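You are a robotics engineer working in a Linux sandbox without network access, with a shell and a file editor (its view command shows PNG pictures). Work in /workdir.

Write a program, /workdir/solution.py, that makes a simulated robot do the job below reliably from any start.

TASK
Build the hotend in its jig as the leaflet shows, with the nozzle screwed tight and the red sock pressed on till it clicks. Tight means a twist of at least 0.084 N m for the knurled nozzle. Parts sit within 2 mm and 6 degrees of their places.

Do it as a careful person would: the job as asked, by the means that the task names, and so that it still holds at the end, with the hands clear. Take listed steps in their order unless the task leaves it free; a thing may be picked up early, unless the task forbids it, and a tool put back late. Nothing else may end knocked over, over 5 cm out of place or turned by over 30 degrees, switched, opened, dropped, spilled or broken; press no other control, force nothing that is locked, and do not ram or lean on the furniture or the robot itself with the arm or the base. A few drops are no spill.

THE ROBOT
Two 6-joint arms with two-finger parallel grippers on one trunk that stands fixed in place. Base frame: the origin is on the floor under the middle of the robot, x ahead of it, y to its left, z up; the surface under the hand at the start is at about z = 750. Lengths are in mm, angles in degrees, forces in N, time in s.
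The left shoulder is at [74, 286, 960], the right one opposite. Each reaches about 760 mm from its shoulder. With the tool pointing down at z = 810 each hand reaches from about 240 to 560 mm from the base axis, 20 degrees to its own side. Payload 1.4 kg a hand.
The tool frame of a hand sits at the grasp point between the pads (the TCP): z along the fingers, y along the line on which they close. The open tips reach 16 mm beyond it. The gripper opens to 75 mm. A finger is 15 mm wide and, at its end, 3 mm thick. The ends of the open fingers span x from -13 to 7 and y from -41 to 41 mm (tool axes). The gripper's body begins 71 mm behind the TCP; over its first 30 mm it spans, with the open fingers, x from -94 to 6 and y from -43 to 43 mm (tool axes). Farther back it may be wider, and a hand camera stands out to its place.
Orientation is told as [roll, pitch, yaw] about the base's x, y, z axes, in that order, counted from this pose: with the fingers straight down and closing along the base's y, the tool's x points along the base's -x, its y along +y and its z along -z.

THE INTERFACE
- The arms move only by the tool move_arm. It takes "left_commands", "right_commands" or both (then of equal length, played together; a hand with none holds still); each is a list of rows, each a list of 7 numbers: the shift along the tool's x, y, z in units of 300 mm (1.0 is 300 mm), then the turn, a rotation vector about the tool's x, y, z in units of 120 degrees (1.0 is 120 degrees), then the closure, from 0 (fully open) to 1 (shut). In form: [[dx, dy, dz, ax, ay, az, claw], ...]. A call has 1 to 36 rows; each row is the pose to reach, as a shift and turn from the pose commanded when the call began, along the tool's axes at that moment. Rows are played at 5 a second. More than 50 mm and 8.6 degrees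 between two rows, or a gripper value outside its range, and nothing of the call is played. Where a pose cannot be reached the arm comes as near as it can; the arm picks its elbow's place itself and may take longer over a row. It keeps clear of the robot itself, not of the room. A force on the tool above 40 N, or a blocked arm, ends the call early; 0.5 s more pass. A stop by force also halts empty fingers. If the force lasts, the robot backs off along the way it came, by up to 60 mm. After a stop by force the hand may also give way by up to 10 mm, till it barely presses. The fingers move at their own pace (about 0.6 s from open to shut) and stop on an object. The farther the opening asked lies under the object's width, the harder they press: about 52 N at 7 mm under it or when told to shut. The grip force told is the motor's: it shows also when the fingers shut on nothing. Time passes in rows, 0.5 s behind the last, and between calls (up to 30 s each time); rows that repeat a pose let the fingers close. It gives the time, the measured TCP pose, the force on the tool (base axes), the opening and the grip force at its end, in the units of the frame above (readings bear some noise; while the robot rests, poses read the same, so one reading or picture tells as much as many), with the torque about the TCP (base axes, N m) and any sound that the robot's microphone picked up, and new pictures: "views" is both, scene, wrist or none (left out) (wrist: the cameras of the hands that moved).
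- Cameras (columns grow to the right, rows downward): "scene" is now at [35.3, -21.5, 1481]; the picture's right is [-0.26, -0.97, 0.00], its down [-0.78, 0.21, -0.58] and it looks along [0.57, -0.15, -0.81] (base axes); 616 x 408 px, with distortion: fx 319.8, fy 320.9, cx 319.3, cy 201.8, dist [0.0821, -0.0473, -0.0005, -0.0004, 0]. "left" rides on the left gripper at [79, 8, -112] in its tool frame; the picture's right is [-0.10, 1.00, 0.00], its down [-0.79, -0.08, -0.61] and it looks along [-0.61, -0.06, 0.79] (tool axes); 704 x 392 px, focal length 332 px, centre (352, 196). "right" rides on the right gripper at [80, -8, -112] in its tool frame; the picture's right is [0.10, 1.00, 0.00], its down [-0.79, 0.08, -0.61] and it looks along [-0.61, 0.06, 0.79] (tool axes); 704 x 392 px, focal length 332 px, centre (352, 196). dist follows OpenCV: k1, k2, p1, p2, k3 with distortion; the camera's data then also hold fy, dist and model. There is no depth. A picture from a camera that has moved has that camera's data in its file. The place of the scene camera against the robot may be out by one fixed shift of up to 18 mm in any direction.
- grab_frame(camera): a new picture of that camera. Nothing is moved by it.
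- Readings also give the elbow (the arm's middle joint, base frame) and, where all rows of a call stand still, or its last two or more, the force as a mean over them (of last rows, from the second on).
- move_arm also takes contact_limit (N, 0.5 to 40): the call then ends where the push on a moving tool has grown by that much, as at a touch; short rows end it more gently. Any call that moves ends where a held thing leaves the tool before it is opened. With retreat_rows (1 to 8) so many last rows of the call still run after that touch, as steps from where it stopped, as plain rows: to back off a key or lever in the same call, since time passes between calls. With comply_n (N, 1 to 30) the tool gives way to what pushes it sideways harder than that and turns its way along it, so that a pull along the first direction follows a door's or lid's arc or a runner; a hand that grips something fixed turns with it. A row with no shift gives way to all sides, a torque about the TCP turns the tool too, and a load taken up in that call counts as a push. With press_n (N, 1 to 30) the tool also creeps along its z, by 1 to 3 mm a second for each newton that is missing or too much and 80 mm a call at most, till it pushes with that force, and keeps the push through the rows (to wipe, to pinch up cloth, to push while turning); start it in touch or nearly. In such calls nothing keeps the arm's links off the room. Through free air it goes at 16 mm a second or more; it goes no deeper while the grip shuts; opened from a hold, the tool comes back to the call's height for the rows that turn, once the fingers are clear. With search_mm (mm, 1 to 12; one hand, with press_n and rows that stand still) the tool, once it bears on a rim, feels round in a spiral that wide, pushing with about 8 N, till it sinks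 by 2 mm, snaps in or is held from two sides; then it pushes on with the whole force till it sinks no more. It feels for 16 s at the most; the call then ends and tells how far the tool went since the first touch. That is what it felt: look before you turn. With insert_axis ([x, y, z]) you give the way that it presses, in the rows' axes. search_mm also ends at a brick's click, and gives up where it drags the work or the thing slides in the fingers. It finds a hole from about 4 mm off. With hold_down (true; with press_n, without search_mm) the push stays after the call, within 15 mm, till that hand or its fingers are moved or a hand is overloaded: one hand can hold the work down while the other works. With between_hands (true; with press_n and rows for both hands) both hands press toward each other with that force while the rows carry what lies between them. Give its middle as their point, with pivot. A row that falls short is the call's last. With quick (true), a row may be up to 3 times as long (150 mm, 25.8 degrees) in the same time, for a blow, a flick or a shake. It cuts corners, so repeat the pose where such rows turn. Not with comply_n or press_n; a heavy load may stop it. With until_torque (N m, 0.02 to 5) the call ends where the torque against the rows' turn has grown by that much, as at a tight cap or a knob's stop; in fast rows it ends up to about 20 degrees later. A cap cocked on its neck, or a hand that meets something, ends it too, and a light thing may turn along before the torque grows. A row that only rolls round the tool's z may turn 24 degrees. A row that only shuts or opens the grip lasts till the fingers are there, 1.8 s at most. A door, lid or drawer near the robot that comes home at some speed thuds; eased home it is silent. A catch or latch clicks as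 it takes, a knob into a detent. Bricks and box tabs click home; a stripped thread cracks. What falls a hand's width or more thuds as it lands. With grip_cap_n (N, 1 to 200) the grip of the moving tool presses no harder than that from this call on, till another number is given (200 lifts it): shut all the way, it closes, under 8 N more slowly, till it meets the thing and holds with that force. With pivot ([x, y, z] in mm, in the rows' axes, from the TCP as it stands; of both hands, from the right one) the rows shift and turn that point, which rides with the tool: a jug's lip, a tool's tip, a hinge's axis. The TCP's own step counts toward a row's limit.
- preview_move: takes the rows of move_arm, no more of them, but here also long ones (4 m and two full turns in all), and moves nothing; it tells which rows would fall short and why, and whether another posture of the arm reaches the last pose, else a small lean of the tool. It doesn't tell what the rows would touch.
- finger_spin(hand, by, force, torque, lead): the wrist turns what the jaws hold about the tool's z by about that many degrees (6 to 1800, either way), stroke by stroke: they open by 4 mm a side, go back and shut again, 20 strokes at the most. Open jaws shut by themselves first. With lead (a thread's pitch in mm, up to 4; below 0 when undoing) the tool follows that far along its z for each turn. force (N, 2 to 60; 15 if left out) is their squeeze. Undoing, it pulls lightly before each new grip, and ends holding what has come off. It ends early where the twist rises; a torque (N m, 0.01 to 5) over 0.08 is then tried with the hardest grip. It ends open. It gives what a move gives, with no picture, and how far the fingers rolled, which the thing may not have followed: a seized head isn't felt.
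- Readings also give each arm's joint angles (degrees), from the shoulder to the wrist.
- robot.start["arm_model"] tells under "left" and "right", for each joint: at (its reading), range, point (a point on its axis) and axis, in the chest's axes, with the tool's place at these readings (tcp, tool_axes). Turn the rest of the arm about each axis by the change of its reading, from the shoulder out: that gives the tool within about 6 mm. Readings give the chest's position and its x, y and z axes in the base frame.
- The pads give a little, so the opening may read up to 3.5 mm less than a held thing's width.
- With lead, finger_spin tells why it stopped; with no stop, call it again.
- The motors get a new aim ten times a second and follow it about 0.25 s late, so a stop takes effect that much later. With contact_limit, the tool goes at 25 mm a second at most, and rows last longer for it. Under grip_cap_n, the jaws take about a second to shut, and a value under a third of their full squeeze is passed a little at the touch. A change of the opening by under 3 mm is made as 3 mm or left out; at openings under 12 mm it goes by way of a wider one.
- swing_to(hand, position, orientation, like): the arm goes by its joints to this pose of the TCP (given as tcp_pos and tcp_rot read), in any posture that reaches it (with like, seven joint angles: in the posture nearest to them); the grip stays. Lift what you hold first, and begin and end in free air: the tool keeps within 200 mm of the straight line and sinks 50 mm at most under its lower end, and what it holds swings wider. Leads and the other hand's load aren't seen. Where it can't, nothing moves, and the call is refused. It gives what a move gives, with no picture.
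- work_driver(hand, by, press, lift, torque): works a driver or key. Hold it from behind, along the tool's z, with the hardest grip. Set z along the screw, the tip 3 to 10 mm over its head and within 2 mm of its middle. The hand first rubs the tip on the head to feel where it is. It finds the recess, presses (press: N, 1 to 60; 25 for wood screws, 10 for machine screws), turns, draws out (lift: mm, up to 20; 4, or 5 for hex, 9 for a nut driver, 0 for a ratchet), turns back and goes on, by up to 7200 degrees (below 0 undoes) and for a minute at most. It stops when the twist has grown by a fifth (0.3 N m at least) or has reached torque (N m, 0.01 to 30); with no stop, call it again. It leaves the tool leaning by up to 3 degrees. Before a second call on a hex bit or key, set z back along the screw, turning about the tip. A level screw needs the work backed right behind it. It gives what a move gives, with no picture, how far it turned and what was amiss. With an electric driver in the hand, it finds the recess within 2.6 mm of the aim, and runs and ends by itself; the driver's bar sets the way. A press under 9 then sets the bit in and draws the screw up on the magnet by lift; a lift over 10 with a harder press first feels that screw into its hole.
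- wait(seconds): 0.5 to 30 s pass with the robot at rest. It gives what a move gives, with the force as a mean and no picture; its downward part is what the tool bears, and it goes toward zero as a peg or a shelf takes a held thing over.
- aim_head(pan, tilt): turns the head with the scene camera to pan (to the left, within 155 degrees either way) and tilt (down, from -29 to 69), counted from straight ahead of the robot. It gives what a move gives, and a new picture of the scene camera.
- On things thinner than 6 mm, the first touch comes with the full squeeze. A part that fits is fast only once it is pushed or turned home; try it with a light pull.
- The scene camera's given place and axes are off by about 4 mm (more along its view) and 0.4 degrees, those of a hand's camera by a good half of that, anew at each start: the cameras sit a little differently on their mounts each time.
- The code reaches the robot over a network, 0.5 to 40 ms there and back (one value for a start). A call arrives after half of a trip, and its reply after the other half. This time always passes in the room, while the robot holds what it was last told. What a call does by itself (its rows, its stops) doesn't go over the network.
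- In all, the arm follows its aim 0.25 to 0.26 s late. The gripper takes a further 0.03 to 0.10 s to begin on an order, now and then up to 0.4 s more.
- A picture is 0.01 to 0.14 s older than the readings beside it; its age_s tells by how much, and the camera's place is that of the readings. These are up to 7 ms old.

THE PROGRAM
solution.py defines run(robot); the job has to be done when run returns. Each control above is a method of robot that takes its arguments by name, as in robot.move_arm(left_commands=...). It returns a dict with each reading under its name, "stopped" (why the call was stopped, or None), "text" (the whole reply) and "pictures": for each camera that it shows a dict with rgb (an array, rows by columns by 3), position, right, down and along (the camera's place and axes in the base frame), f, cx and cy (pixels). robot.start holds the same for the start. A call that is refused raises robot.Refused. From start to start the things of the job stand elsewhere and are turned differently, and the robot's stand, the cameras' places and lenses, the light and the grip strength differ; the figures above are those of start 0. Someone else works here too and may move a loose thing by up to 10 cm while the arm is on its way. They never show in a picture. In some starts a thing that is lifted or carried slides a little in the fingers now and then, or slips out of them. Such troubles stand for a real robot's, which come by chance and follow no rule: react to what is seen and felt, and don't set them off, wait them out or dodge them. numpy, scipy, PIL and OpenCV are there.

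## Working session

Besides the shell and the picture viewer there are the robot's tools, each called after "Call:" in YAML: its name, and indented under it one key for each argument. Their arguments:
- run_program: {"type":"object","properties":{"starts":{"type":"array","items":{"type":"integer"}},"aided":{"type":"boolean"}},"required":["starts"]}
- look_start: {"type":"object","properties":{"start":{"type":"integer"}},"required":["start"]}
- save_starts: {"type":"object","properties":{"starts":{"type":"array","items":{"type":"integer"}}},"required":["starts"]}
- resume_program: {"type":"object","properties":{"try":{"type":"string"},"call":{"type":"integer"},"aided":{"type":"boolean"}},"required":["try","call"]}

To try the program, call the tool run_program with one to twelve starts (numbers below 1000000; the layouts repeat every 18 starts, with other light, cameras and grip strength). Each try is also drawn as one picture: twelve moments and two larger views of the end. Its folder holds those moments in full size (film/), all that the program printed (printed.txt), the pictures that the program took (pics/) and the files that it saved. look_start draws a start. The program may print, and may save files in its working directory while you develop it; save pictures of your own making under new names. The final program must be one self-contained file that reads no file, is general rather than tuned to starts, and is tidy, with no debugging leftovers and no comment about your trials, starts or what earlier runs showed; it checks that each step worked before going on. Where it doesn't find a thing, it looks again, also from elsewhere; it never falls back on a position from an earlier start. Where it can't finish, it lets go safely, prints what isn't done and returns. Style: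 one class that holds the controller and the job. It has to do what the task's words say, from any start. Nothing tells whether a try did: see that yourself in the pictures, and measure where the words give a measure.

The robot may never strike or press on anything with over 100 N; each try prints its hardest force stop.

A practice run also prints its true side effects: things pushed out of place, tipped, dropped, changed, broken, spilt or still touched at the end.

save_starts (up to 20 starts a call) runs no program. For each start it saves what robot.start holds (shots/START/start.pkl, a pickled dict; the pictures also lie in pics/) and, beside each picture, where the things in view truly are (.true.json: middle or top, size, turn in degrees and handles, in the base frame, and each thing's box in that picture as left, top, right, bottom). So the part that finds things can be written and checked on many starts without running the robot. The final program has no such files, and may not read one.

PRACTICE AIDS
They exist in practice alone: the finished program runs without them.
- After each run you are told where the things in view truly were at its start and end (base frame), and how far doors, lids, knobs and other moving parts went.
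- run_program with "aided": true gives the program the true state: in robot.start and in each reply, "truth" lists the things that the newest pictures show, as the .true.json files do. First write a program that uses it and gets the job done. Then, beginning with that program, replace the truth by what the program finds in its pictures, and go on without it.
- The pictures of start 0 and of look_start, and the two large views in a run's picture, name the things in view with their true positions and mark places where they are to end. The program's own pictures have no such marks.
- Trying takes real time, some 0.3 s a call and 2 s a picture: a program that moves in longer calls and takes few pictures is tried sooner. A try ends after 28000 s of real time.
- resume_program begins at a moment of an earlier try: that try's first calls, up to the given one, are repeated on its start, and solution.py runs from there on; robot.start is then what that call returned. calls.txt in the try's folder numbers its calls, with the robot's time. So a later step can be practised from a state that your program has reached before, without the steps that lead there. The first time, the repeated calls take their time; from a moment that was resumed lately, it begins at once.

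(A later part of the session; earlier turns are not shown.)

```bash
cd /workdir; cat src/a_geo.py src/b_shapes.py src/c_arm.py
```

```text
import cv2
import numpy as np
from scipy.spatial.transform import Rotation

X, Y, Z = np.eye(3)


def turn(axis, degrees):
    return Rotation.from_rotvec(np.asarray(axis, float) * np.radians(degrees)).as_matrix()


def rotvec(rotation):
    return Rotation.from_matrix(rotation).as_rotvec()


def frame(position=(0, 0, 0), rotation=np.eye(3)):
    pose = np.eye(4)
    pose[:3, :3], pose[:3, 3] = rotation, position
    return pose


def inverse(pose):
    return frame(-pose[:3, :3].T @ pose[:3, 3], pose[:3, :3].T)


def apply(pose, points):
    return np.asarray(points) @ pose[:3, :3].T + pose[:3, 3]


def shifted(pose, shift):
    return frame(pose[:3, 3] + shift, pose[:3, :3])


def nudged(pose, step):
    """The pose shifted by step[:3] and turned about its own origin by step[3:] (radians), in outer axes."""
    return frame(pose[:3, 3] + step[:3], Rotation.from_rotvec(step[3:]).as_matrix() @ pose[:3, :3])


def offset(pose, other):
    """The step that nudges `other` into `pose`."""
    return np.r_[pose[:3, 3] - other[:3, 3], rotvec(pose[:3, :3] @ other[:3, :3].T)]


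def unit(vectors):
    vectors = np.asarray(vectors, float)
    return vectors / np.maximum(np.linalg.norm(vectors, axis=-1, keepdims=True), 1e-9)


def circle(radius, z, y=0.0, count=24):
    angles = (np.arange(count) + 0.5) * 2 * np.pi / count
    radius = radius * 1.005
    return np.c_[radius * np.cos(angles), y + radius * np.sin(angles), np.full(count, z)]


def oblong(length, width, z, y=0.0, corner=0.0):
    if not corner:
        return np.array([[a * length / 2, y + b * width / 2, z] for a, b in ((1, 1), (-1, 1), (-1, -1), (1, -1))])
    angles = np.radians([0, 30, 60, 90])
    centres = oblong(length - 2 * corner, width - 2 * corner, z, y)
    return np.array([centre + corner * np.array([np.cos(a + k * np.pi / 2), np.sin(a + k * np.pi / 2), 0])
                     for k, centre in enumerate(centres) for a in angles])


def capped(*loops):
    """The loops of a solid: those given, with both ends closed."""
    return [np.broadcast_to(loops[0].mean(0), loops[0].shape), *loops, np.broadcast_to(loops[-1].mean(0), loops[0].shape)]


def slab(length, width, low, high, y=0.0, corner=0.0):
    return capped(oblong(length, width, low, y, corner), oblong(length, width, high, y, corner))


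def lathe(*profile, y=0.0, count=24):
    return [circle(radius, z, y, count) for radius, z in profile]


class Shape:
    """A body made of skins, each a (material, loops) pair with quadrangles between its successive loops."""

    def __init__(self, *skins):
        self.skins, triangles, materials, edges, normals = skins, [], [], [], []
        for material, loops in skins:
            here = np.array(loops, float)
            ahead = np.roll(here, -1, 1)
            a, b, c, d = here[:-1], ahead[:-1], ahead[1:], here[1:]
            normal = unit(np.cross(c - a, d - b))
            both = np.concatenate([np.stack([a, b, c], 2), np.stack([a, c, d], 2)]).reshape(-1, 3, 3)
            both = both[np.linalg.norm(np.cross(both[:, 1] - both[:, 0], both[:, 2] - both[:, 0]), axis=1) > 1e-6]
            triangles.append(both)
            materials += [material] * len(both)
            before = np.concatenate([-normal[:1], normal])
            after = np.concatenate([normal, -normal[-1:]])
            edges += [np.stack([here, ahead], 2), np.stack([a, d], 2)]
            normals += [np.stack([before, after], 2), np.stack([np.roll(normal, 1, 1), normal], 2)]
        self.triangles, self.materials = np.concatenate(triangles), np.array(materials)
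        edges, normals = (np.concatenate([part.reshape(-1, 2, 3) for part in parts]) for parts in (edges, normals))
        bend = (normals[:, 0] * normals[:, 1]).sum(1)
        real = (np.linalg.norm(edges[:, 1] - edges[:, 0], axis=1) > 1e-6) & (bend < 0.9999)
        self.edges, self.normals, self.sharp = edges[real], normals[real], bend[real] < 0.8
        self.corners = np.unique(self.triangles.reshape(-1, 3).round(2), axis=0)

    def skins_at(self, pose):
        return [(material, [apply(pose, loop) for loop in loops]) for material, loops in self.skins]


def cast(triangles, rays):
    """Depth and index of the first triangle (camera frame) met by each ray (x, y, 1)."""
    a, b, c = triangles.transpose(1, 0, 2)
    sides = np.stack([np.cross(b, c), np.cross(c, a), np.cross(a, b)])
    volume = (a * sides[0]).sum(1)
    sides = (sides / np.where(np.abs(volume) < 1e-9, 1e-9, volume)[:, None]).transpose(0, 2, 1)
    u, v, w = np.float32(rays) @ np.float32(sides)
    nearness = (u + v + w) * (np.minimum(np.minimum(u, v), w) >= 0)
    index = nearness.argmax(1)
    return 1 / np.maximum(nearness[np.arange(len(rays)), index], 1e-6), index
from a_geo import *

METAL, GREY, BLACK, TEAL, WHITE, COPPER, BRASS, RED, BLUE, PLAIN = range(10)


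def moved(loops, x, y=0.0):
    return [loop + [x, y, 0] for loop in loops]


def on_edge(loops):
    return [loop[:, [0, 2, 1]] for loop in loops]


def tube(outer, inner, low, high):
    return lathe((outer, low), (outer, high), (inner, high), (inner, low))


def cut_wall(height, gap, front, back, half=18.5, radius=12.5, centre=16.7):
    """A wall of the shroud, with its round opening that is cut through to the top."""
    start = np.arcsin(gap / 2 / radius)
    inner = [(radius * np.sin(a), centre + radius * np.cos(a)) for a in np.linspace(start, 2 * np.pi - start, 17)]
    inner = [(gap / 2, height), *inner, (-gap / 2, height)]
    outer = [(half, height)] * 4 + [(half, 0)] * 5 + [(0, 0)] + [(-half, 0)] * 5 + [(-half, height)] * 4
    return capped(*[np.array([[x, front, z], [u, front, w], [u, back, w], [x, back, z]])
                    for (x, z), (u, w) in zip(inner, outer)])


def fingers(width):
    cuts = ((16, 5.6, -7.2, 2.6, 0.1), (-10.7, 5.65, -29.8, 7.37, 0.83), (-42, 6.1, -58.7, 20, 3), (-62, 6.1, -90, 27, 3))
    return Shape(*[(PLAIN, capped(*[np.array([[edge, side * width / 2, z], [back, side * (width / 2 + inner), z],
                                              [back, side * (width / 2 + inner + 2), z],
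                                              [edge, side * (width / 2 + outer), z]])
                                    for z, edge, back, outer, inner in cuts])) for side in (1, -1)],
                 (PLAIN, moved(slab(100, 104, -80, -62), -44)))


# Each shape stands on z = 0, the way up that it has in the hotend, with the fan's side toward -y.
SHAPES = {
    'jig': Shape(
        (GREY, slab(90, 70, 1.3, 15.5)), (GREY, slab(30, 5, 30, 45, 27.3)), (PLAIN, slab(58, 8.7, 15, 15.6, -27.3)),
        (GREY, [oblong(length, width, z, 7.8, corner) for length, width, z, corner in (
            (50.2, 44.2, 15.5, 2.5), (50.2, 44.2, 30.7, 2.5), (36.8, 31.5, 30.7, 0.3), (36.8, 31.5, 28, 0.3), (1, 1, 28, 0.3))]),
        (BLACK, lathe((8, 28.05), (0, 28.05), y=7.8))),
    'tray': Shape(
        (BLUE, [oblong(319.4 - 2 * inset, 95.6 - 2 * inset, z, 0, 7 - inset) for inset, z in (
            (0, 0.8), (0, 8.4), (0.3, 9.1), (0.9, 9.6), (1.6, 9.6), (2.2, 9.1), (2.5, 8.4), (2.5, 4))] + [oblong(1, 1, 4, 0, 0.3)]),
        (PLAIN, moved(tube(11, 8.1, 4, 16.2), 125)), (PLAIN, moved(tube(9.1, 6.5, 4, 8.2), -80, 18)),
        (PLAIN, moved(tube(6.2, 3.5, 4, 26), -108, -18)),
        (PLAIN, moved([oblong(36.6, 16.2, 4), oblong(36.6, 16.2, 10.3), oblong(31.7, 11.4, 10.3), oblong(31.7, 11.4, 4)], 5))),
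    'cooler': Shape(
        (METAL, lathe((0, 0), (6.5, 0), (6.5, 12.6))), (METAL, slab(36, 30, 12.6, 15, 0, 1.75)),
        *[(METAL, slab(28, 22, 42.5 - 3.62 * k, 44.6 - 3.62 * k, 0, 1.75)) for k in range(8)], (PLAIN, slab(22, 16, 15, 43.6)),
        (METAL, lathe((5.7, 44.6), (5.7, 47.6), (2.8, 47.6))), (PLAIN, lathe((2.8, 47.6), (2.8, 44.7), (0, 44.7)))),
    'shroud': Shape(
        (TEAL, cut_wall(26.8, 14.5, 17.9, 21)), (TEAL, cut_wall(26.8, 14.5, -7.6, -4.3)), (TEAL, cut_wall(22.8, 21.7, -21, -17.8)),
        *[(TEAL, moved(slab(4.2, 22.2, 0, 26.8, 6.8), 16.4 * side)) for side in (1, -1)],
        *[(TEAL, moved(slab(3.2, 10.2, 0, 22.8, -12.7), 16.9 * side)) for side in (1, -1)], (TEAL, slab(30.6, 10.2, 0, 2.8, -12.7))),
    'fan': Shape((BLACK, on_edge(slab(30, 30, -5, 5, 15, 3))),
                 *[(METAL, on_edge(lathe((5.8, face), (0, face), y=15))) for face in (-5.1, 5.1)]),
    'ring': Shape((WHITE, lathe((5.9, 0), (9, 0), (9, 9.9), (5.9, 9.9))), (PLAIN, lathe((5.9, 9.9), (5.9, 0)))),
    'core': Shape((COPPER, lathe((3.6, 0), (5.5, 0), (5.5, 4), (10, 4), (10, 15.7), (3.6, 15.7))), (PLAIN, lathe((3.6, 15.7), (3.6, 0)))),
    'nozzle': Shape((METAL, lathe((0, 0), (2.6, 0), (2.6, 30.1))),
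                    (BRASS, lathe((2.6, 30.1), (6.45, 30.1), (6.45, 38.5), (2.9, 38.5), (2.9, 40.6), (0.5, 44), (0, 44)))),
    'sock': Shape((RED, lathe((10.2, 0), (13, 0), (13, 21.8), (4, 21.8))), (PLAIN, lathe((4, 21.8), (4, 19), (10.2, 19), (10.2, 0)))),
}
from a_geo import *

DOWN = np.diag([-1.0, 1.0, -1.0])
SIDES = {'left': -1, 'right': 1}
JOINT_RANGE = np.radians([[-148, -88, 23, -88, 2, -118], [173, 118, 175, 88, 178, 118]])
SHOULDER_OUT, UPPER_ARM, FOREARM, WRIST_DROP = 20.0, 264.0, np.array([245.0, 0.0, 60.0]), 74.0
STRAIGHT = np.arctan2(FOREARM[2], FOREARM[0])
TCP_FROM_WRIST = np.array([44.0, 0.0, 166.0])
LINK_WEIGHTS = np.array([12.8, 9.8, 4.4, 3.9, 7.8])
STIFFNESS = np.array([80, 80, 80, 10, 10, 10])
FLEX = np.array([0, 0, 0, 0.08, 0.08, 0])
# The slack behind each joint's sensor, and how much more than its lag a joint is led at the most.
SLACK = np.radians([0.12, 0, 0, 0, 0.03, 0.06])
WIND_UP = np.radians([0.5, 0.7, 0.7, 1.5, 1.5, 1.5])


def spins(axis, angles):
    """Rotation matrices about one axis, for angles of any shape (radians)."""
    cross = np.cross(np.eye(3), axis)
    angles = np.asarray(angles)[..., None, None]
    return np.eye(3) + np.sin(angles) * cross + (1 - np.cos(angles)) * (cross @ cross)


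def links(hand, joints):
    """The tool's pose, and a point on and the direction of each joint's axis, against the arm's stand."""
    side = SIDES[hand]
    heading = spins(Z, side * joints[0])
    upper, fore, wrist = heading @ spins(Y, np.cumsum(joints[1:4]) - np.radians([0, 90, 180]))
    tool = wrist @ spins(X, -side * (joints[4] - np.pi / 2)) @ spins(Z, -side * joints[5]) @ DOWN
    points = np.cumsum([0 * X, heading @ X * SHOULDER_OUT, upper @ Z * UPPER_ARM, fore @ FOREARM,
                        -wrist @ Z * WRIST_DROP, 0 * X], 0)
    axes = np.array([side * Z, *[heading @ Y] * 3, -side * wrist @ X, side * tool @ Z])
    return frame(points[5] + tool @ TCP_FROM_WRIST, tool), points, axes


def solve(hand, poses, least_elbow=STRAIGHT):
    """Joint angles for tool poses against the arm's stand. The wrist stops short on its way to those too far off."""
    wrist = poses[..., :3, 3] - poses[..., :3, :3] @ TCP_FROM_WRIST
    heading = np.arctan2(wrist[..., 1], wrist[..., 0])
    rest = spins(Z, -heading) @ poses[..., :3, :3] @ DOWN
    lean = np.arctan2(rest[..., 0, 2], rest[..., 2, 2])
    roll = -np.arcsin(np.clip(rest[..., 1, 2], -1, 1))
    twist = np.arctan2(rest[..., 1, 0], rest[..., 1, 1])
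    out = np.hypot(wrist[..., 0], wrist[..., 1]) - SHOULDER_OUT + WRIST_DROP * np.sin(lean)
    up = wrist[..., 2] + WRIST_DROP * np.cos(lean)
    length = np.linalg.norm(FOREARM)
    bend = np.arccos(np.clip((out ** 2 + up ** 2 - UPPER_ARM ** 2 - length ** 2) / (2 * UPPER_ARM * length), -1, 1))
    bend = np.maximum(bend, least_elbow - STRAIGHT)
    shoulder = np.arctan2(out, up) - np.arctan2(length * np.sin(bend), UPPER_ARM + length * np.cos(bend))
    elbow = bend + STRAIGHT
    side = SIDES[hand]
    return np.stack([side * heading, shoulder, elbow, lean + np.pi - shoulder - elbow, np.pi / 2 - side * roll,
                     -side * twist], -1)


def leeway(joints):
    """Degrees left to the nearest end of a joint's range."""
    return np.degrees(np.minimum(joints - JOINT_RANGE[0], JOINT_RANGE[1] - joints).min(-1))


def lag(joints, rising):
    """How far friction keeps each joint behind its command; the shoulder's grows with the reach."""
    elbow = np.degrees(joints[2])
    return np.radians(np.where(rising, [0.27, np.interp(elbow, [82, 104], [0.75, 0.6]), 0.42, 0.27, 0.33, 0.4],
                               [0.27, np.interp(elbow, [56, 104], [1.1, 0.78]), 0.5, 0.37, 0.35, 0.38]))


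def gravity_load(hand, joints):
    """The torque (N m) with which the arm's weight loads each joint."""
    tool, points, axes = links(hand, joints)
    centres = np.r_[(points[1:4] + points[2:5]) / 2, points[5:], [apply(tool, [-44, 0, -100])]]
    levers = np.einsum('jmk,jk->jm', np.cross(centres - points[:, None], -Z), axes) / 1000
    return np.triu(levers, -1) @ LINK_WEIGHTS


def drift(hand, joints, point):
    """Which way a point (against the stand) slides over the bench for each millimetre that it is pushed up."""
    _, points, axes = links(hand, joints)
    way = give(hand, joints, point, Z) @ np.cross(axes, point - points)
    return way / way[2] - Z


def give(hand, joints, point, force):
    """How far the joints' aims must lie beyond their places for a point (against the stand) to push with a force."""
    _, points, axes = links(hand, joints)
    return np.cross(axes, point - points) @ force / 1000 / STIFFNESS
```

```bash
cd /workdir; cat src/d_sight.py src/e_belief.py
```

```text
from b_shapes import *
from numpy.lib.stride_tricks import sliding_window_view

PAD = 48
# Per material: mean and spread of log(R/G), log(B/G) and log brightness, against the bench top.
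COLOURS = {
    METAL: ((-0.05, 0.19, -0.1), (0.08, 0.1, 0.7)), GREY: ((-0.06, 0.2, -0.55), (0.07, 0.08, 0.5)),
    BLACK: ((-0.05, 0.2, -1.5), (0.15, 0.22, 0.45)), TEAL: ((-1.1, 0.17, -0.7), (0.42, 0.15, 0.8)),
    WHITE: ((-0.05, 0.25, 0.4), (0.08, 0.1, 0.45)), COPPER: ((0.6, -0.3, -0.7), (0.22, 0.25, 0.9)),
    BRASS: ((0.3, -0.75, -0.8), (0.17, 0.33, 1.0)), RED: ((1.3, 0.22, -0.5), (0.4, 0.18, 0.7)),
    BLUE: ((-0.42, 0.85, -0.4), (0.2, 0.25, 0.6)),
}


class View:
    """A picture of a hand camera, prepared for matching shapes to it. Poses here are in the camera's frame."""

    def __init__(self, picture, white):
        self.rgb = picture['rgb'].astype(np.float32)
        self.focal, self.centre = picture['f'], np.array([picture['cx'], picture['cy']]) - 0.5
        self.size = np.array(self.rgb.shape[1::-1])
        self.tones = np.sqrt(self.rgb * np.float32(110 / white) + 25) * 20
        smooth = cv2.GaussianBlur(self.tones, (0, 0), 0.7)
        across, down = cv2.Sobel(smooth, -1, 1, 0) / 8, cv2.Sobel(smooth, -1, 0, 1) / 8
        xx, xy, yy = (np.einsum('ijk,ijk->ij', a, b) for a, b in ((across, across), (across, down), (down, down)))
        maps = [(xx - yy) / (xx + yy + 50), 2 * xy / (xx + yy + 50)]
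        logs = np.log((cv2.GaussianBlur(self.rgb, (0, 0), 0.7) / white).astype(np.float32) + 0.08)
        self.colour = logs @ np.float32([[1, 0, 1 / 3], [-1, -1, 1 / 3], [0, 1, 1 / 3]])
        for material in range(PLAIN):
            mean, spread = np.float32(COLOURS[material])
            distance = np.square((self.colour - mean) / spread) @ np.ones(3, np.float32)
            maps.append(1 / (1 + np.square(distance / 5)))
        self.maps = np.pad(np.array(maps), ((0, 0), (PAD, PAD), (PAD, PAD)))

    def project(self, points):
        return points[..., :2] / np.maximum(points[..., 2:], 1) * self.focal + self.centre

    def rays(self, pixels):
        return np.c_[(pixels - self.centre) / self.focal, np.ones(len(pixels))]

    def outline(self, shape, pose, others, count=320):
        """Points on the shape's visible edges, the edges' directions, the materials on either side, and the
        share of the edges that is neither hidden by other shapes nor outside the picture."""
        edges, normals = apply(pose, shape.edges), shape.normals @ pose[:3, :3].T
        facing = (normals * edges[:, :1]).sum(2)
        drawn = np.flatnonzero((shape.sharp | (facing.prod(1) < 0)) & (edges[..., 2].min(1) > 20))
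        ends = self.project(edges[drawn])
        lengths = np.linalg.norm(ends[:, 1] - ends[:, 0], axis=1)
        spacing = max(1.5, lengths.sum() / (2 * count))
        places = np.arange(spacing / 2, lengths.sum(), spacing)
        k = np.searchsorted(np.cumsum(lengths), places)
        along = shape.edges[drawn[k], 1] - shape.edges[drawn[k], 0]
        points = shape.edges[drawn[k], 1] - along * ((np.cumsum(lengths)[k] - places) / lengths[k])[:, None]
        seen = apply(pose, points)
        pixels, across = self.project(seen), unit(ends[k, 1] - ends[k, 0])[:, ::-1] * [1, -1]
        triangles = apply(pose, shape.triangles)
        depth, hit = (a.reshape(2, -1) for a in cast(triangles, self.rays(np.r_[pixels + across * 0.05, pixels - across * 0.05])))
        planes = unit(np.cross(triangles[:, 1] - triangles[:, 0], triangles[:, 2] - triangles[:, 0]))[hit]
        sides = np.where(depth < 1e5, shape.materials[hit], -1)
        good = (depth.min(0) > seen[:, 2] - 0.3) & ((np.abs(depth[0] - depth[1]) > 0.8) | (sides[0] != sides[1])
                                                    | (np.abs((planes[0] * planes[1]).sum(1)) < 0.85))
        total = max(good.sum(), 1)
        good &= ((pixels > 3) & (pixels < self.size - 4)).all(1)
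        for other, where in others:
            corners = self.project(apply(where, other.corners))
            near = np.flatnonzero(good & ((pixels > corners.min(0)) & (pixels < corners.max(0))).all(1))
            if len(near):
                good[near] = cast(apply(where, other.triangles), self.rays(pixels[near]))[0] > seen[near, 2] - 1
        return points[good], unit(along[good]), sides.T[good], good.sum() / total

    def trace(self, outline, pose):
        """Where an outline's points lie in the camera frame and in the picture, and the edges' normals there."""
        seen = apply(pose, outline[0])
        pixels = self.project(seen)
        return seen, pixels, unit(self.project(seen + outline[1] @ pose[:3, :3].T * 0.1) - pixels)[:, ::-1] * [1, -1]

    def template(self, outline, pose):
        """Map index, pixel and weight of all that should be seen of an outline: edges and colours beside them."""
        _, pixels, across = self.trace(outline, pose)
        sides, count = outline[2], len(pixels)
        own = np.where(sides < 0, sides[:, ::-1], sides)
        weight = np.where(own == PLAIN, 0, np.where(sides < 0, -0.5, 0.5))
        return (np.r_[np.zeros(count, int), np.ones(count, int), 2 + own.T.ravel() % PLAIN],
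                np.r_[pixels, pixels, pixels + 1.8 * across, pixels - 1.8 * across],
                np.r_[across[:, 0] ** 2 - across[:, 1] ** 2, 2 * across.prod(1), weight.T.ravel()] / count)

    def slide(self, outline, pose, reach):
        """The best match when the pose is slid across the picture by up to `reach` pixels."""
        index, pixels, weight = self.template(outline, pose)
        reach = int(np.clip(reach, 1, PAD))
        corner = np.clip(np.round(pixels).astype(int) + PAD - reach, 0, self.size + 2 * (PAD - reach) - 1)
        windows = sliding_window_view(self.maps, (2 * reach + 1,) * 2, (1, 2))[index, corner[:, 1], corner[:, 0]]
        scores = np.tensordot(weight.astype(np.float32), windows, 1)
        shift = np.array(np.unravel_index(scores.argmax(), scores.shape))[::-1] - reach
        middle = pixels.mean(0)
        before, after = unit(self.rays(np.array([middle, middle + shift])))
        return scores.max(), Rotation.from_rotvec(np.cross(before, after)).as_matrix()

    def sample(self, index, pixels):
        """The values of maps at pixels."""
        cells = np.clip(np.round(pixels).astype(int) + PAD, 0, self.size + 2 * PAD - 1)
        return self.maps[index, cells[..., 1], cells[..., 0]]

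    def plainness(self, outline, pose):
        """How plainly an outline shows: by edges on it rather than beside it, by the contrast and the colour along
        its silhouette, and by its size."""
        _, pixels, across = self.trace(outline, pose)
        before, on, after = (np.mean(self.sample(0, at) * (across[:, 0] ** 2 - across[:, 1] ** 2) + self.sample(1, at) * 2 * across.prod(1))
                             for at in (pixels - 3 * across, pixels, pixels + 3 * across))
        rim = outline[2].min(1) < 0
        own, inward = outline[2][rim].max(1), across[rim] * np.where(outline[2][rim, 1:] < 0, 1, -1)
        if not (own != PLAIN).any():
            return 0.0
        inside, outside = (cv2.remap(self.colour, np.float32([pixels[rim] + inward * step]), None, cv2.INTER_LINEAR)[0]
                           for step in (2, -2.5))
        contrast = np.square(inside - outside) @ [1, 1, 0.25]
        colour = self.sample(2 + own % PLAIN, pixels[rim] + 1.8 * inward)[own != PLAIN].mean()
        area = cv2.contourArea(cv2.convexHull(np.float32(pixels))) + 1
        return on - (before + after) / 4 + np.mean(contrast / (contrast + 0.15 ** 2)) + 0.4 * colour + 0.15 * np.log(area / 1800)

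    def edges_near(self, outline, pose, steps):
        """How an outline's points move across their edges as the pose is nudged, and for each of some steps along their
        normals: the exact place of an edge of the picture, how clear it is (0 to 1), and the odds that it is the one.
        On a silhouette, an edge at which the shape's colour ends is the likelier."""
        seen, pixels, across = self.trace(outline, pose)
        lines = pixels[:, None] + np.pad(steps, 2, 'reflect', reflect_type='odd')[:, None] * across[:, None]
        profile = sum(cv2.remap(self.tones, np.float32(lines + aside * across[:, None, ::-1] * [1, -1]), None,
                                cv2.INTER_CUBIC, borderMode=cv2.BORDER_REPLICATE) for aside in (-1, 0, 1)) / 3
        slope = np.linalg.norm(profile[:, 2:] - profile[:, :-2], axis=2)
        before, here, after = slope[:, :-2], slope[:, 1:-1], slope[:, 2:]
        places = steps + 0.5 * np.clip((after - before) / np.maximum(2 * (2 * here - before - after), 1e-6), -0.5, 0.5)
        clear = (here >= before) * (here > after) * here ** 2 / (here ** 2 + 10 ** 2)
        sides, own = outline[2], outline[2].max(1)
        colour = np.pad(self.sample(2 + own[:, None] % PLAIN, lines), ((0, 0), (1, 1)), 'edge')
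        inward = ((sides[:, 1] < 0) * 1.0 - (sides[:, 0] < 0)) * (own != PLAIN)
        ending = np.maximum((colour[:, 6:] - colour[:, :-6]) * inward[:, None], 0)
        lever = np.c_[across, -(across * seen[:, :2] / seen[:, 2:]).sum(1)] * self.focal / seen[:, 2:]
        return np.c_[lever, np.cross(seen - pose[:3, 3], lever)], places, clear, clear * (1 + 4 * ending)


def refine(sights, pose, expected, certainty, spreads, tries=1):
    """Draw a pose onto the edges in one or more (view, outline) pairs, ever more sharply, from many nudges at once.
    Gives the best pose, the edges' evidence as normal equations for a further nudge, and how well they are met."""
    reach = round(3 * spreads[0] + 2)
    steps = np.arange(-reach, reach + 0.1, 0.5)
    jacobian, places, clear, odds = map(np.concatenate, zip(*[view.edges_near(outline, pose, steps) for view, outline in sights]))
    products = np.einsum('mi,mj->mij', jacobian, jacobian).reshape(-1, 36)
    scatter = np.linalg.inv(products.mean(0).reshape(6, 6) / spreads[0] ** 2 * 2 + certainty)
    nudges = np.random.default_rng(0).normal(size=(tries, 6)) @ np.linalg.cholesky(scatter).T
    nudges[0], home = 0, offset(expected, pose)

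    def blurred(values, spread):
        return values @ np.exp(-0.5 * ((steps[:, None] - steps) / spread) ** 2)

    def cells():
        return np.arange(len(jacobian)), np.clip(np.round((nudges @ jacobian.T + reach) * 2).astype(int), 0, 4 * reach)

    for spread in spreads:
        near = blurred(odds, spread) + 1e-9
        aims, weights = blurred(odds * places, spread) / near, near / (near + 0.5) * 0.5 / spread ** 2
        for _ in range(3):
            at = cells()
            evidence, pull = (weights[at] @ products).reshape(-1, 6, 6), (weights * aims)[at] @ jacobian
            nudges = np.linalg.solve(evidence + certainty, (pull + certainty @ home)[..., None])[..., 0]
    met = np.minimum(blurred(clear, 0.66), 1)[cells()].mean(1)
    k = np.argmax(met - 0.003 * np.einsum('ki,ij,kj->k', nudges - home, certainty, nudges - home))
    return nudged(pose, nudges[k]), evidence[k], pull[k] - evidence[k] @ nudges[k], met[k]
from c_arm import *
from d_sight import *
from collections import namedtuple
from scipy.linalg import block_diag

DEGREE = np.pi / 180
# How well a shape fits (2 to 3 where it is there), the share of it in sight, its pose and the information on that.
Fit = namedtuple('Fit', 'score share seen evidence')


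def spread(x, y, z, roll, pitch, yaw, axes=np.eye(3)):
    """Covariance of a pose, from standard deviations (mm, degrees) along and about the given axes."""
    root = block_diag(axes, axes * DEGREE) * [x, y, z, roll, pitch, yaw]
    return root @ root.T


def about(pivot, covariance):
    """The covariance of a pose, from that of a point which rides with it at `pivot` from its origin."""
    lever = np.eye(6)
    lever[:3, 3:] = np.cross(np.eye(3), pivot)
    return lever @ covariance @ lever.T


class Belief:
    """A Kalman filter over the arms' errors and the poses of things. A thing's pose is held against its
    parent: the room (None), a hand or another thing."""

    def __init__(self, stands):
        self.values, self.parents, self.covariance = {}, {}, np.zeros((0, 0))
        self.joints, self.slack, self.flex = {}, dict.fromkeys(stands, np.zeros(6)), dict.fromkeys(stands, np.zeros(6))
        for hand, stand in stands.items():
            self.put((hand, 'stand'), stand, spread(2, 2, 1.5, 0.35, 0.35, 0))
            self.put((hand, 'offset'), np.zeros(6), np.diag(np.radians([0.7, 1.2, 1.2, 2, 2, 2]) ** 2))
            self.put((hand, 'sag'), np.radians([0, 0, -0.1, 1, 0.5, 0]), np.diag(np.radians([0, 0.15, 0.15, 0.5, 1, 0]) ** 2))

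    def slot(self, key):
        return 6 * list(self.values).index(key) + np.arange(6)

    def put(self, key, value, covariance, parent=None):
        if key not in self.values:
            self.covariance = np.pad(self.covariance, (0, 6))
        self.values[key], self.parents[key] = value, parent
        self.covariance[self.slot(key)] = self.covariance[:, self.slot(key)] = 0
        self.loosen(key, covariance)

    def loosen(self, key, covariance):
        self.covariance[np.ix_(self.slot(key), self.slot(key))] += covariance

    def doubt_arm(self, hand):
        self.loosen((hand, 'offset'), np.diag(np.radians([0.3, 0.4, 0.4, 0.8, 0.8, 0.8]) ** 2))

    def arm_read(self, hand, joints):
        """Note new joint readings. The play in the joints is forgotten as far as they have moved."""
        key, full = (hand, 'play'), np.radians([0.05, 0.08, 0.08, 0.22, 0.22, 0.2]) ** 2
        if key not in self.values:
            self.put(key, np.zeros(6), np.diag(full))
        else:
            keep = np.exp(-np.abs(joints - self.joints[hand]) / (3 * DEGREE))
            self.values[key] = self.values[key] * keep
            self.covariance[self.slot(key)] *= keep[:, None]
            self.covariance[:, self.slot(key)] *= keep
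            self.loosen(key, np.diag(full * (1 - keep ** 2)))
            self.slack[hand] = np.clip(self.slack[hand] + self.joints[hand] - joints, -SLACK, SLACK)
        self.joints[hand] = joints

    def joint_error(self, hand, joints, values):
        return values[hand, 'offset'] + values[hand, 'play'] + values[hand, 'sag'] * gravity_load(hand, joints)

    def joints_for(self, hand, poses):
        """The joint readings (slack aside) at which the tool would truly be at these poses."""
        error = self.joint_error(hand, self.joints[hand], self.values)
        joints = solve(hand, inverse(self.values[hand, 'stand']) @ poses, JOINT_RANGE[0, 2] + error[2])
        return joints - (self.joint_error(hand, joints, self.values) if joints.ndim == 1 else error)

    def pose(self, key, values=None):
        """Where a hand's tool, a camera or a thing truly is."""
        values = values or self.values
        if key is None:
            return np.eye(4)
        if key in SIDES:
            joints = self.joints[key] + self.slack[key] + self.flex[key] + self.joint_error(key, self.joints[key], values)
            return values[key, 'stand'] @ links(key, joints)[0]
        return self.pose(self.parents[key], values) @ values[key]

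    def chain(self, key):
        if key in SIDES:
            return [(key, error) for error in ('stand', 'offset', 'sag', 'play')]
        return [] if key is None else [key] + self.chain(self.parents[key])

    def relative(self, key, base):
        """A pose against another, its Jacobian and its covariance."""
        def pose(values):
            return inverse(self.pose(base, values)) @ self.pose(key, values)

        here, jacobian = pose(self.values), np.zeros((6, len(self.covariance)))
        for entry in set(self.chain(key)) ^ set(self.chain(base)):
            for column, step in zip(self.slot(entry), np.eye(6) * 1e-4):
                jacobian[:, column] = offset(pose({**self.values, entry: self.stepped(entry, step)}), here) / 1e-4
        return here, jacobian, jacobian @ self.covariance @ jacobian.T

    def stepped(self, key, step):
        value = self.values[key]
        return nudged(value, step) if value.ndim == 2 else value + step

    def learn(self, key, base, measured, evidence):
        """Take in a measurement of one pose against another, with its information matrix."""
        first, total = dict(self.values), np.zeros(len(self.covariance))
        for _ in range(2):
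            here, jacobian, covariance = self.relative(key, base)
            gain = self.covariance @ jacobian.T @ np.linalg.solve(np.eye(6) + evidence @ covariance, evidence)
            total = gain @ (offset(measured, here) + jacobian @ total)
            self.values = first
            self.values = {entry: self.stepped(entry, total[self.slot(entry)]) for entry in first}
        self.covariance = self.covariance - gain @ jacobian @ self.covariance
        self.covariance = (self.covariance + self.covariance.T) / 2


def match(view, shape, expected, covariance, others, tries=24):
    """The best fit of a shape near its expected pose, by its edges and colours."""
    outline, unseen = view.outline(shape, expected, others), Fit(0.0, 0.0, expected, np.zeros((6, 6)))
    if len(outline[0]) < 20 or outline[3] < 0.25:
        return unseen
    centre, covariance = apply(expected, shape.corners.mean(0)), covariance + spread(*[0.8] * 6)
    sideways = np.linalg.svd(centre[None])[2][1:]
    lever = np.c_[sideways, np.cross(centre - expected[:3, 3], sideways)]
    lateral = lever @ covariance @ lever.T
    reach = 3 * np.sqrt(np.linalg.eigvalsh(lateral)[-1]) * view.focal / centre[2] + 2
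    rest = covariance - covariance @ lever.T @ np.linalg.solve(lateral + np.eye(2) * 1e-3, lever @ covariance)
    sizes, axes = np.linalg.eigh(rest)
    steps = np.random.default_rng(0).normal(size=(tries, 6)) * np.sqrt(np.abs(sizes)) @ axes.T * 1.3
    guesses = []
    for step in [np.zeros(6), *steps]:
        pose = nudged(expected, step)
        score, shift = view.slide(outline, pose, reach)
        guesses.append((score, frame(rotation=shift) @ pose))
    certainty, fits = np.linalg.inv(covariance), []
    blur = np.std([view.project(apply(nudged(expected, step), outline[0])) for step in steps], 0).mean()
    for _, pose in sorted(guesses, key=lambda guess: -guess[0])[:3]:
        pose, _, _, met = refine([(view, outline)], pose, expected, certainty, np.geomspace(np.clip(blur, 1.5, 6), 0.8, 4), 24)
        away = offset(pose, expected)
        fits.append((met - 0.003 * away @ certainty @ away, pose))
    pose = max(fits, key=lambda fit: fit[0])[1]
    outline = view.outline(shape, pose, others)
    if len(outline[0]) < 20:
        return unseen
    pose = refine([(view, outline)], pose, expected, certainty, (1.5, 1, 0.8), 32)[0]
    pose, evidence, pull, met = refine([(view, outline)], pose, expected, certainty, (0.8, 0.7))
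    evidence = evidence + np.linalg.inv(spread(*[100] * 6))
    measured = nudged(pose, np.linalg.solve(evidence, pull))
    ray = np.linalg.svd(centre[None])[2].T
    depth = 0.3 * centre[2] ** 2 / view.focal / np.ptp(outline[0], axis=0).max() + 0.001 * centre[2]
    evidence = np.linalg.inv(np.linalg.inv(evidence) + spread(depth, 0.1, 0.1, 0.15, 0.3, 0.3, ray))
    return Fit(met + view.plainness(outline, pose) + 0.2 * outline[3], outline[3], measured, evidence)


def match_fingers(views, expected, covariance):
    """The tool's pose against its camera and the information on it, from the fingers' silhouettes."""
    sights = []
    for view in views:
        points, along, sides, _ = view.outline(view.fingers, expected, [], 400)
        rim = (sides.min(1) < 0) & (points[:, 2] > -38)
        sights.append((view, (points[rim], along[rim], sides[rim])))
    certainty, fits = np.linalg.inv(covariance), []
    for depth in np.arange(-12, 12.1, 1.5):
        for view, outline in sights:
            pose = shifted(expected, Z * depth)
            pose = frame(rotation=view.slide(outline, pose, 12)[1]) @ pose
            fits.append(refine(sights, pose, expected, certainty, (2, 1.2, 0.8, 0.7)))
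    pose, evidence, pull, _ = max(fits, key=lambda fit: fit[3])
    return nudged(pose, np.linalg.solve(evidence, pull)), np.linalg.inv(np.linalg.inv(evidence) + spread(*[0.15] * 6))
```

```bash
cd /workdir; cat src/e_search.py src/f_plan.py
```

```text
from e_belief import *

BENCH = 750.0
CLOSE = 310.0
AREA = np.stack(np.meshgrid(np.arange(200, 680, 2.5), np.arange(-520, 440, 2.5), [BENCH]), -1)[:, :, 0]
# material: what marks a thing out, at `centre`, over about `radius`. least: the score that it has in poor light.
# par: the score that other things can reach. rests, props: the turns about x and y in which it can lie on a flat top,
# and on a rim or in a holder.
Looks = namedtuple('Looks', 'material centre radius least par rests props')
LOOKS = {
    'tray': Looks(BLUE, (0, 0, 5), 45, 2.0, 2.6, [(0, 0)], []),
    'jig': Looks(GREY, (0, 0, 18), 38, 1.85, 2.1, [(0, 0)], []),
    'shroud': Looks(TEAL, (0, 0, 13), 19, 1.9, 2.15, [(0, 0), (90, 0), (-90, 0), (180, 0), (0, 90), (0, -90)], []),
    'sock': Looks(RED, (0, 0, 11), 13, 1.9, 2.4, [(0, 0), (0, 90), (0, 180)], []),
    'core': Looks(COPPER, (0, 0, 9), 9, 1.75, 2.2, [(0, 0), (0, 90), (0, 180)], [(0, 25)]),
    'cooler': Looks(METAL, (0, 0, 28), 17, 1.9, 2.1, [(0, 0), (97.5, 0), (0, 97.5)], []),
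    'fan': Looks(BLACK, (0, 0, 15), 13, 1.9, 2.45, [(0, 0), (90, 0), (-90, 0)], []),
    'ring': Looks(WHITE, (0, 0, 5), 9, 1.55, 2.4, [(0, 0), (0, 90)], []),
    'nozzle': Looks(BRASS, (0, 0, 35), 6, 1.7, 2.25, [(0, 82.5)], [(0, 0), (0, 98)]),
}
# The trays' and jigs' tops on which a part may lie: half length, half width and height.
FLOORS = {'tray': (157, 45, 4), 'jig': (45, 35, 15.5)}
ROUND = ('ring', 'core', 'nozzle', 'sock')
NOZZLE_HOLDER = (-108, -18, 39)
# Levels of trust in a thing's place: how far its best fit scored above par.
LOST, LIKELY, SURE, CERTAIN = -1.0, -0.25, 0.0, 0.2


def upright(position, yaw=0.0):
    return frame(position, turn(Z, yaw))


def resting(name, rest, step):
    """The poses, `step` degrees apart, in which a thing lies that way with its centre over the origin."""
    rotation = turn(X, rest[0]) @ turn(Y, rest[1])
    low = 0 if name in FLOORS else (SHAPES[name].corners @ rotation[2]).min()
    pose = frame(-np.r_[rotation[:2] @ LOOKS[name].centre, low], rotation)
    yaws = np.arange(-180, 0, step) if name == 'tray' else np.arange(0, 360, step)
    return [upright(0 * Z, yaw) @ pose for yaw in (yaws[:1] if name in ROUND and rest[1] % 180 == 0 else yaws)]


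def rest_spread(name, pose, across, yaw):
    """The covariance of a thing that is taken to rest at a pose."""
    rise, tilt = (0.2, 0.1) if name in FLOORS else (2.5, 7) if name == 'nozzle' else (1.5, 4)
    return about(pose[:3, :3] @ LOOKS[name].centre, spread(across, across, rise, tilt, tilt, yaw))


def reach_of_sight(name):
    return 500 if name in FLOORS else CLOSE


def patches(view, name, others, odds):
    """The places of the bench at which a thing's colour stands out most, weighed by their odds, the best first."""
    looks, maps = LOOKS[name], view.maps[:, PAD:-PAD, PAD:-PAD]
    colour = np.sqrt(maps[2 + looks.material]) * (np.hypot(maps[0], maps[1]) if looks.material == METAL else 1)
    for shape, pose in others:
        for triangle in view.project(apply(pose, shape.triangles)):
            cv2.fillConvexPoly(colour, np.int32(triangle), 0)
    places = AREA + Z * looks.centre[2] * (0.3 if name == 'nozzle' else 1)
    seen = apply(view.room, places)
    flat = cv2.remap(colour, np.float32(view.project(seen)), None, cv2.INTER_LINEAR)
    inner, outer = (cv2.GaussianBlur(flat, (0, 0), share * looks.radius / 2.5) for share in (0.55, 1.6))
    strength = (inner - 0.8 * outer) * odds * (np.linalg.norm(seen, axis=2) < reach_of_sight(name))
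    found = []
    while strength.max() > max([0.04] + [0.3 * peak for peak, _ in found]) and len(found) < 5:
        found.append((strength.max(), places.reshape(-1, 3)[strength.argmax()]))
        strength[np.linalg.norm(places - found[-1][1], axis=2) < 1.3 * looks.radius + 4] = 0
    return [place for _, place in found]


def search(view, name, shape, place, others, floor):
    """Fits of a thing lying in any of its ways about a place, each with the resting pose that it began from.
    `floor` tells the height of a place."""
    looks, eye, guesses = LOOKS[name], inverse(view.room)[:3, 3], []

    def lying(pose, through):
        spot = eye + (through - eye) * (floor(through) + apply(pose, looks.centre)[2] - eye[2]) / (through - eye)[2]
        return shifted(pose, [*spot[:2], floor(spot)])

    reach = (0.5 * looks.radius + 5) * view.focal / max(apply(view.room, place)[2], 50) * {'tray': 2.5, 'nozzle': 2}.get(name, 1)
    for rest in looks.rests + looks.props:
        tried = []
        for pose in resting(name, rest, 5 if name == 'tray' else 15):
            expected = view.room @ lying(pose, place)
            outline = view.outline(shape, expected, others, 100)
            if outline[3] > 0.4 and len(outline[0]) > 20:
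                score, shift = view.slide(outline, expected, reach)
                tried.append((score, lying(pose, apply(inverse(view.room), shift @ apply(expected, looks.centre)))))
        guesses += sorted(tried, key=lambda guess: -guess[0])[:3]
    guesses.sort(key=lambda guess: -guess[0])
    axes = block_diag(*[view.room[:3, :3]] * 2)
    for score, pose in guesses[:6]:
        if score > max(0.3, 0.7 * guesses[0][0]):
            expected = view.room @ pose
            covariance = axes @ rest_spread(name, pose, 2, 6) @ axes.T + about((view.room - expected)[:3, 3], view.doubt)
            fit = match(view, shape, expected, covariance, others, 12)
            if fit.share > 0.4:
                yield fit, pose
from e_search import *

OPENING = 75.0
# support, seat: the part it sits on and where. entry, short, proud: how far above the seat it first meets a rim, is
# let go and comes to rest. ways: equal ways round. grips: closing direction, width and point on the part.
# bites: how far the fingertips reach past that point. squeeze: the grip force. cant: the forward tilt with which
# its edge catches the rim of its seat as it slides ahead.
Part = namedtuple('Part', 'support seat entry short proud ways grips bites squeeze cant')
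PARTS = {
    'cooler': Part('jig', (0, 7.9, 15.5), 12, 0, 0, 2, [(0, 22, (0, 0, 38)), (90, 28, (0, 0, 38))], (7, 4), 25, 4),
    'shroud': Part('cooler', (0, -7.05, 15.4), 32, 0, 0, 1, [(a, 37, (0, 3, 20)) for a in (90, 270)], (8, 4), 20, 0),
    'fan': Part('shroud', (0, -12.7, 2.7), 26, 9, 0, 1,
                [(a, w, (0, 0, 24)) for a, w in ((0, 10), (90, 30), (180, 10), (270, 30))], (5, 3), 15, 0),
    'ring': Part('cooler', (0, 0, 44.5), 3.5, 0, 0, 36, [(0, 18, (0, 0, 6))], (3.5, 2), 20, -5),
    'core': Part('ring', (0, 0, 6), 4, 0, 0, 36, [(0, 20, (0, 0, 10.5))], (5, 3), 25, 5),
    'nozzle': Part('core', (0, 0, -14.3), 30.1, 10, 6, 36, [(0, 12.6, (0, 0, 34.5))], (3.5, 2), 40, 0),
    'sock': Part('core', (0, 0, 5.8), 19, 5, 1, 36, [(0, 26, (0, 0, 15))], (7, 4), 5, 0),
}
# Grips from the side, for a part that lies so that its usual ones are out of the question.
SPARE_GRIPS = {'shroud': [(a, 42, (x, 0, 13)) for a in (0, 180) for x in (-14, 14)],
               'nozzle': [(0, 5.2, (0, 0, z)) for z in (4, 10, 16, 22)]}
# The gear that stands about the tray, as boxes against the tray's station: x from and to, y from and to, and height.
GEAR = [(65, 135, 135, 235, 4), (76, 104, 144, 226, 83), (165, 400, 115, 255, 160),  # test fan and power supply
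        (65, 300, -90, 40, 20), (77, 103, -112, 62, 7), (120, 300, -45, -5, 330),  # insert press
        (-55, 20, 222, 282, 18), (0, 200, -600, -440, 60),  # battery cells and soldering iron
        *[(x, 400, -480, -60, 75 + 1.9 * (x - 76)) for x in range(76, 220, 4)]]  # leaflet
Grasp = namedtuple('Grasp', 'pose width gap cost')


def hand_pose(position, yaw=0.0, pitch=0.0):
    """A tool pose: fingers down, leaned by `pitch` about the closing line, then turned about the vertical."""
    return frame(position, turn(Z, yaw) @ turn(Y, pitch) @ DOWN)


def lattice(*sides):
    return np.stack(np.meshgrid(*sides), -1).reshape(-1, len(sides))


def finger_points(heights, shares, outside):
    """Points on the outer or inner faces of the shut fingers, at some heights and shares of their breadth."""
    heights, shares, sides = lattice(heights, shares, [1, -1]).T
    back, thick = (np.interp(-heights, [-16, 11, 42, 62], sizes) for sizes in ([-7.5, -30, -62, -90], [2.9, 7.6, 20.4, 27]))
    return np.c_[6.2 + (back - 6.2) * shares, sides * (0.01 + outside * thick * (1 - 0.85 * shares)), heights]


BACKS = finger_points([*range(16, -15, -3), -20, -27, -35, -43, -52], np.linspace(0, 1, 5), True)
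PADS = np.r_[finger_points(range(13, -15, -3), [0, 1], False), finger_points([16], np.linspace(0, 1, 5), False)]
# Points of the room that the fingers sweep as they close, and the share of the gap by which each is open.
SWEEP, SWEEP_OPEN = np.r_[BACKS, PADS, PADS, PADS], np.repeat([1, 1, 0.5, 0], [len(BACKS)] + [len(PADS)] * 3)
BODY = np.r_[lattice(np.linspace(-94, 6, 5), np.linspace(-45, 45, 5), [-64, -100]),
             lattice([20, 45], [0], [-118]), lattice([72, 100], [-22, 0, 22], [-108, -142])]


def grasps_of(name):
    """The ways of holding a part, each with a price: by its grips, by its spare grips, and from end to end."""
    part, corners, grasps = PARTS[name], SHAPES[name].corners, []
    holds = [(hand_pose(point, direction, pitch), width, 0)
             for direction, width, point in part.grips for pitch in range(-160, 161, 5)]
    holds += [(hand_pose(point, direction, side * pitch), width, 3)
              for direction, width, point in SPARE_GRIPS.get(name, []) for pitch in range(40, 141, 10) for side in (1, -1)]
    if name not in SPARE_GRIPS:
        length = corners[:, 2].max()
        holds += [(frame(Z * length / 2, turn(X, side * 90)) @ hand_pose(0 * Z, 0, pitch), length, 3)
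                  for pitch in range(0, 360 // part.ways, 10) for side in (1, -1)]
    for hold, width, price in holds:
        for rank, bite in enumerate(part.bites):
            pose = hold @ frame([2, 0, bite - 16])
            x, y, z = apply(inverse(pose), corners).T
            if not ((np.abs(y) > width / 2 + 1) & (z < 18) & (x < 6.5) & (x > 0.9 * z - 23)).any():
                grasps += [Grasp(pose, width, gap, price + 0.5 * rank + cost) for gap, cost in ((12, 0), (6, 0.7))]
    return grasps


def ways_round(name, pose):
    """The poses in which a part looks the same as in this one."""
    ways = PARTS[name].ways
    return np.array([pose @ upright(0 * Z, yaw) for yaw in np.arange(ways) * 360 / ways])


def stages_of(name, terrain):
    """Poses on the free bench before the tray in which a part can be let go, each with a price for its risk."""
    spots = lattice(np.arange(260, np.clip(terrain.station[0] - 105, 300, 370), 30), np.arange(-200, 201, 40), [BENCH])
    rings = np.concatenate([circle(radius, 0) for radius in (0, 15, 30, 45)])
    blocked = terrain.clearance(spots[:, None] + rings)[:, 3] < -1
    spots = [spots[(np.linalg.norm(spots[:, :2] - [330, y], axis=1) + 1000 * blocked).argmin()] for y in (-50, 50)]
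    rests = [(rest, 3 * bool(k)) for k, rest in enumerate(LOOKS[name].rests)] + [((0, 100), 1)] * (name == 'nozzle')
    return [(shifted(pose, spot), risk) for spot in spots for rest, risk in rests for pose in resting(name, rest, 20)]


def placed(poses, points):
    return np.float32(points) @ np.float32(poses[:, :3, :3].transpose(0, 2, 1)) + np.float32(poses[:, None, :3, 3])


def hull(hand, poses, joints):
    """For each tool pose, points on the gripper's body, its camera and the wrist's motor."""
    wrist = spins(Z, SIDES[hand] * joints[:, 0]) @ spins(Y, joints[:, 1:4].sum(1) - np.pi)
    motor = placed(poses, -TCP_FROM_WRIST[None]) + lattice([-30, 40, 105], [-30, 0, 30], [-33, 45]) @ wrist.transpose(0, 2, 1)
    return np.concatenate([placed(poses, BODY), motor], 1)


def overreach(station, points):
    """How far rows of points reach beyond the room in which the hand can move sideways past all the gear."""
    return np.maximum(points[..., 0] - station[0] - 55 - np.clip((points[..., 2] - BENCH - 70) / 2, 0, 45), 0).max(-1)


class Terrain:
    """What the hand has to keep clear of, as a height map: the known things and the gear about the tray's station."""
    CORNER, SIZE, MARGINS = np.array([100, -600]), (1200, 700), (0, 1, 3, 7, 20)

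    def __init__(self, poses, station):
        self.station, heights = station, np.full(self.SIZE, BENCH, np.float32)
        faces = [triangle for name, pose in poses.items() for triangle in apply(pose, SHAPES[name].triangles)]
        faces += [np.array([[near, right], [far, right], [far, left], [near, left]]) @ [X, Y] + [*station[:2], BENCH + top]
                  for near, far, right, left, top in GEAR]
        for face in sorted(faces, key=lambda face: face[:, 2].max()):
            cv2.fillConvexPoly(heights, np.int32((face[:, :2] - self.CORNER) * 8), float(face[:, 2].max()), shift=3)
        self.heights = np.dstack([cv2.dilate(heights, cv2.getStructuringElement(cv2.MORPH_ELLIPSE, (2 * margin + 1,) * 2))
                                  for margin in self.MARGINS])

    def clearance(self, points):
        """How far the lowest of each row of points lies above the map, as widened by each of the margins."""
        points = np.float32(points)
        heights = cv2.remap(self.heights, points[..., :2] - np.float32(self.CORNER), None, cv2.INTER_NEAREST,
                            borderMode=cv2.BORDER_REPLICATE)
        return (points[..., 2:] - heights).transpose(0, 2, 1).copy().min(2)

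    def cost(self, hand, poses, joints, widths, gaps):
        """A price for holding the tool at each of these poses, its fingers closing over a gap to a width; about 10 and
        more where it would touch."""
        opened = np.float32((widths[:, None] + gaps[:, None] * SWEEP_OPEN) * np.sign(SWEEP[:, 1]) / 2)
        tips = self.clearance(placed(poses, SWEEP) + opened[..., None] * np.float32(poses[:, None, :3, 1]))
        body = hull(hand, poses, joints)
        close, wide = self.clearance(body)[:, 3:].T
        trunk = np.where((np.abs(body[..., 1]) < 220) & (body[..., 2] < 950), 185 - body[..., 0], 0).max(1)
        return (np.clip([0.3, 0.8, 1.3, -10] - tips[:, :4], 0, [8, 4, 4, 10]) @ [4, 1, 0.4, 0.15]
                + (np.maximum(12 - close, 0) / 4) ** 2 + np.clip((5 - wide) / 10, 0, 3)
                + overreach(self.station, body) / 40 + (np.maximum(trunk, 0) / 6) ** 2)
```

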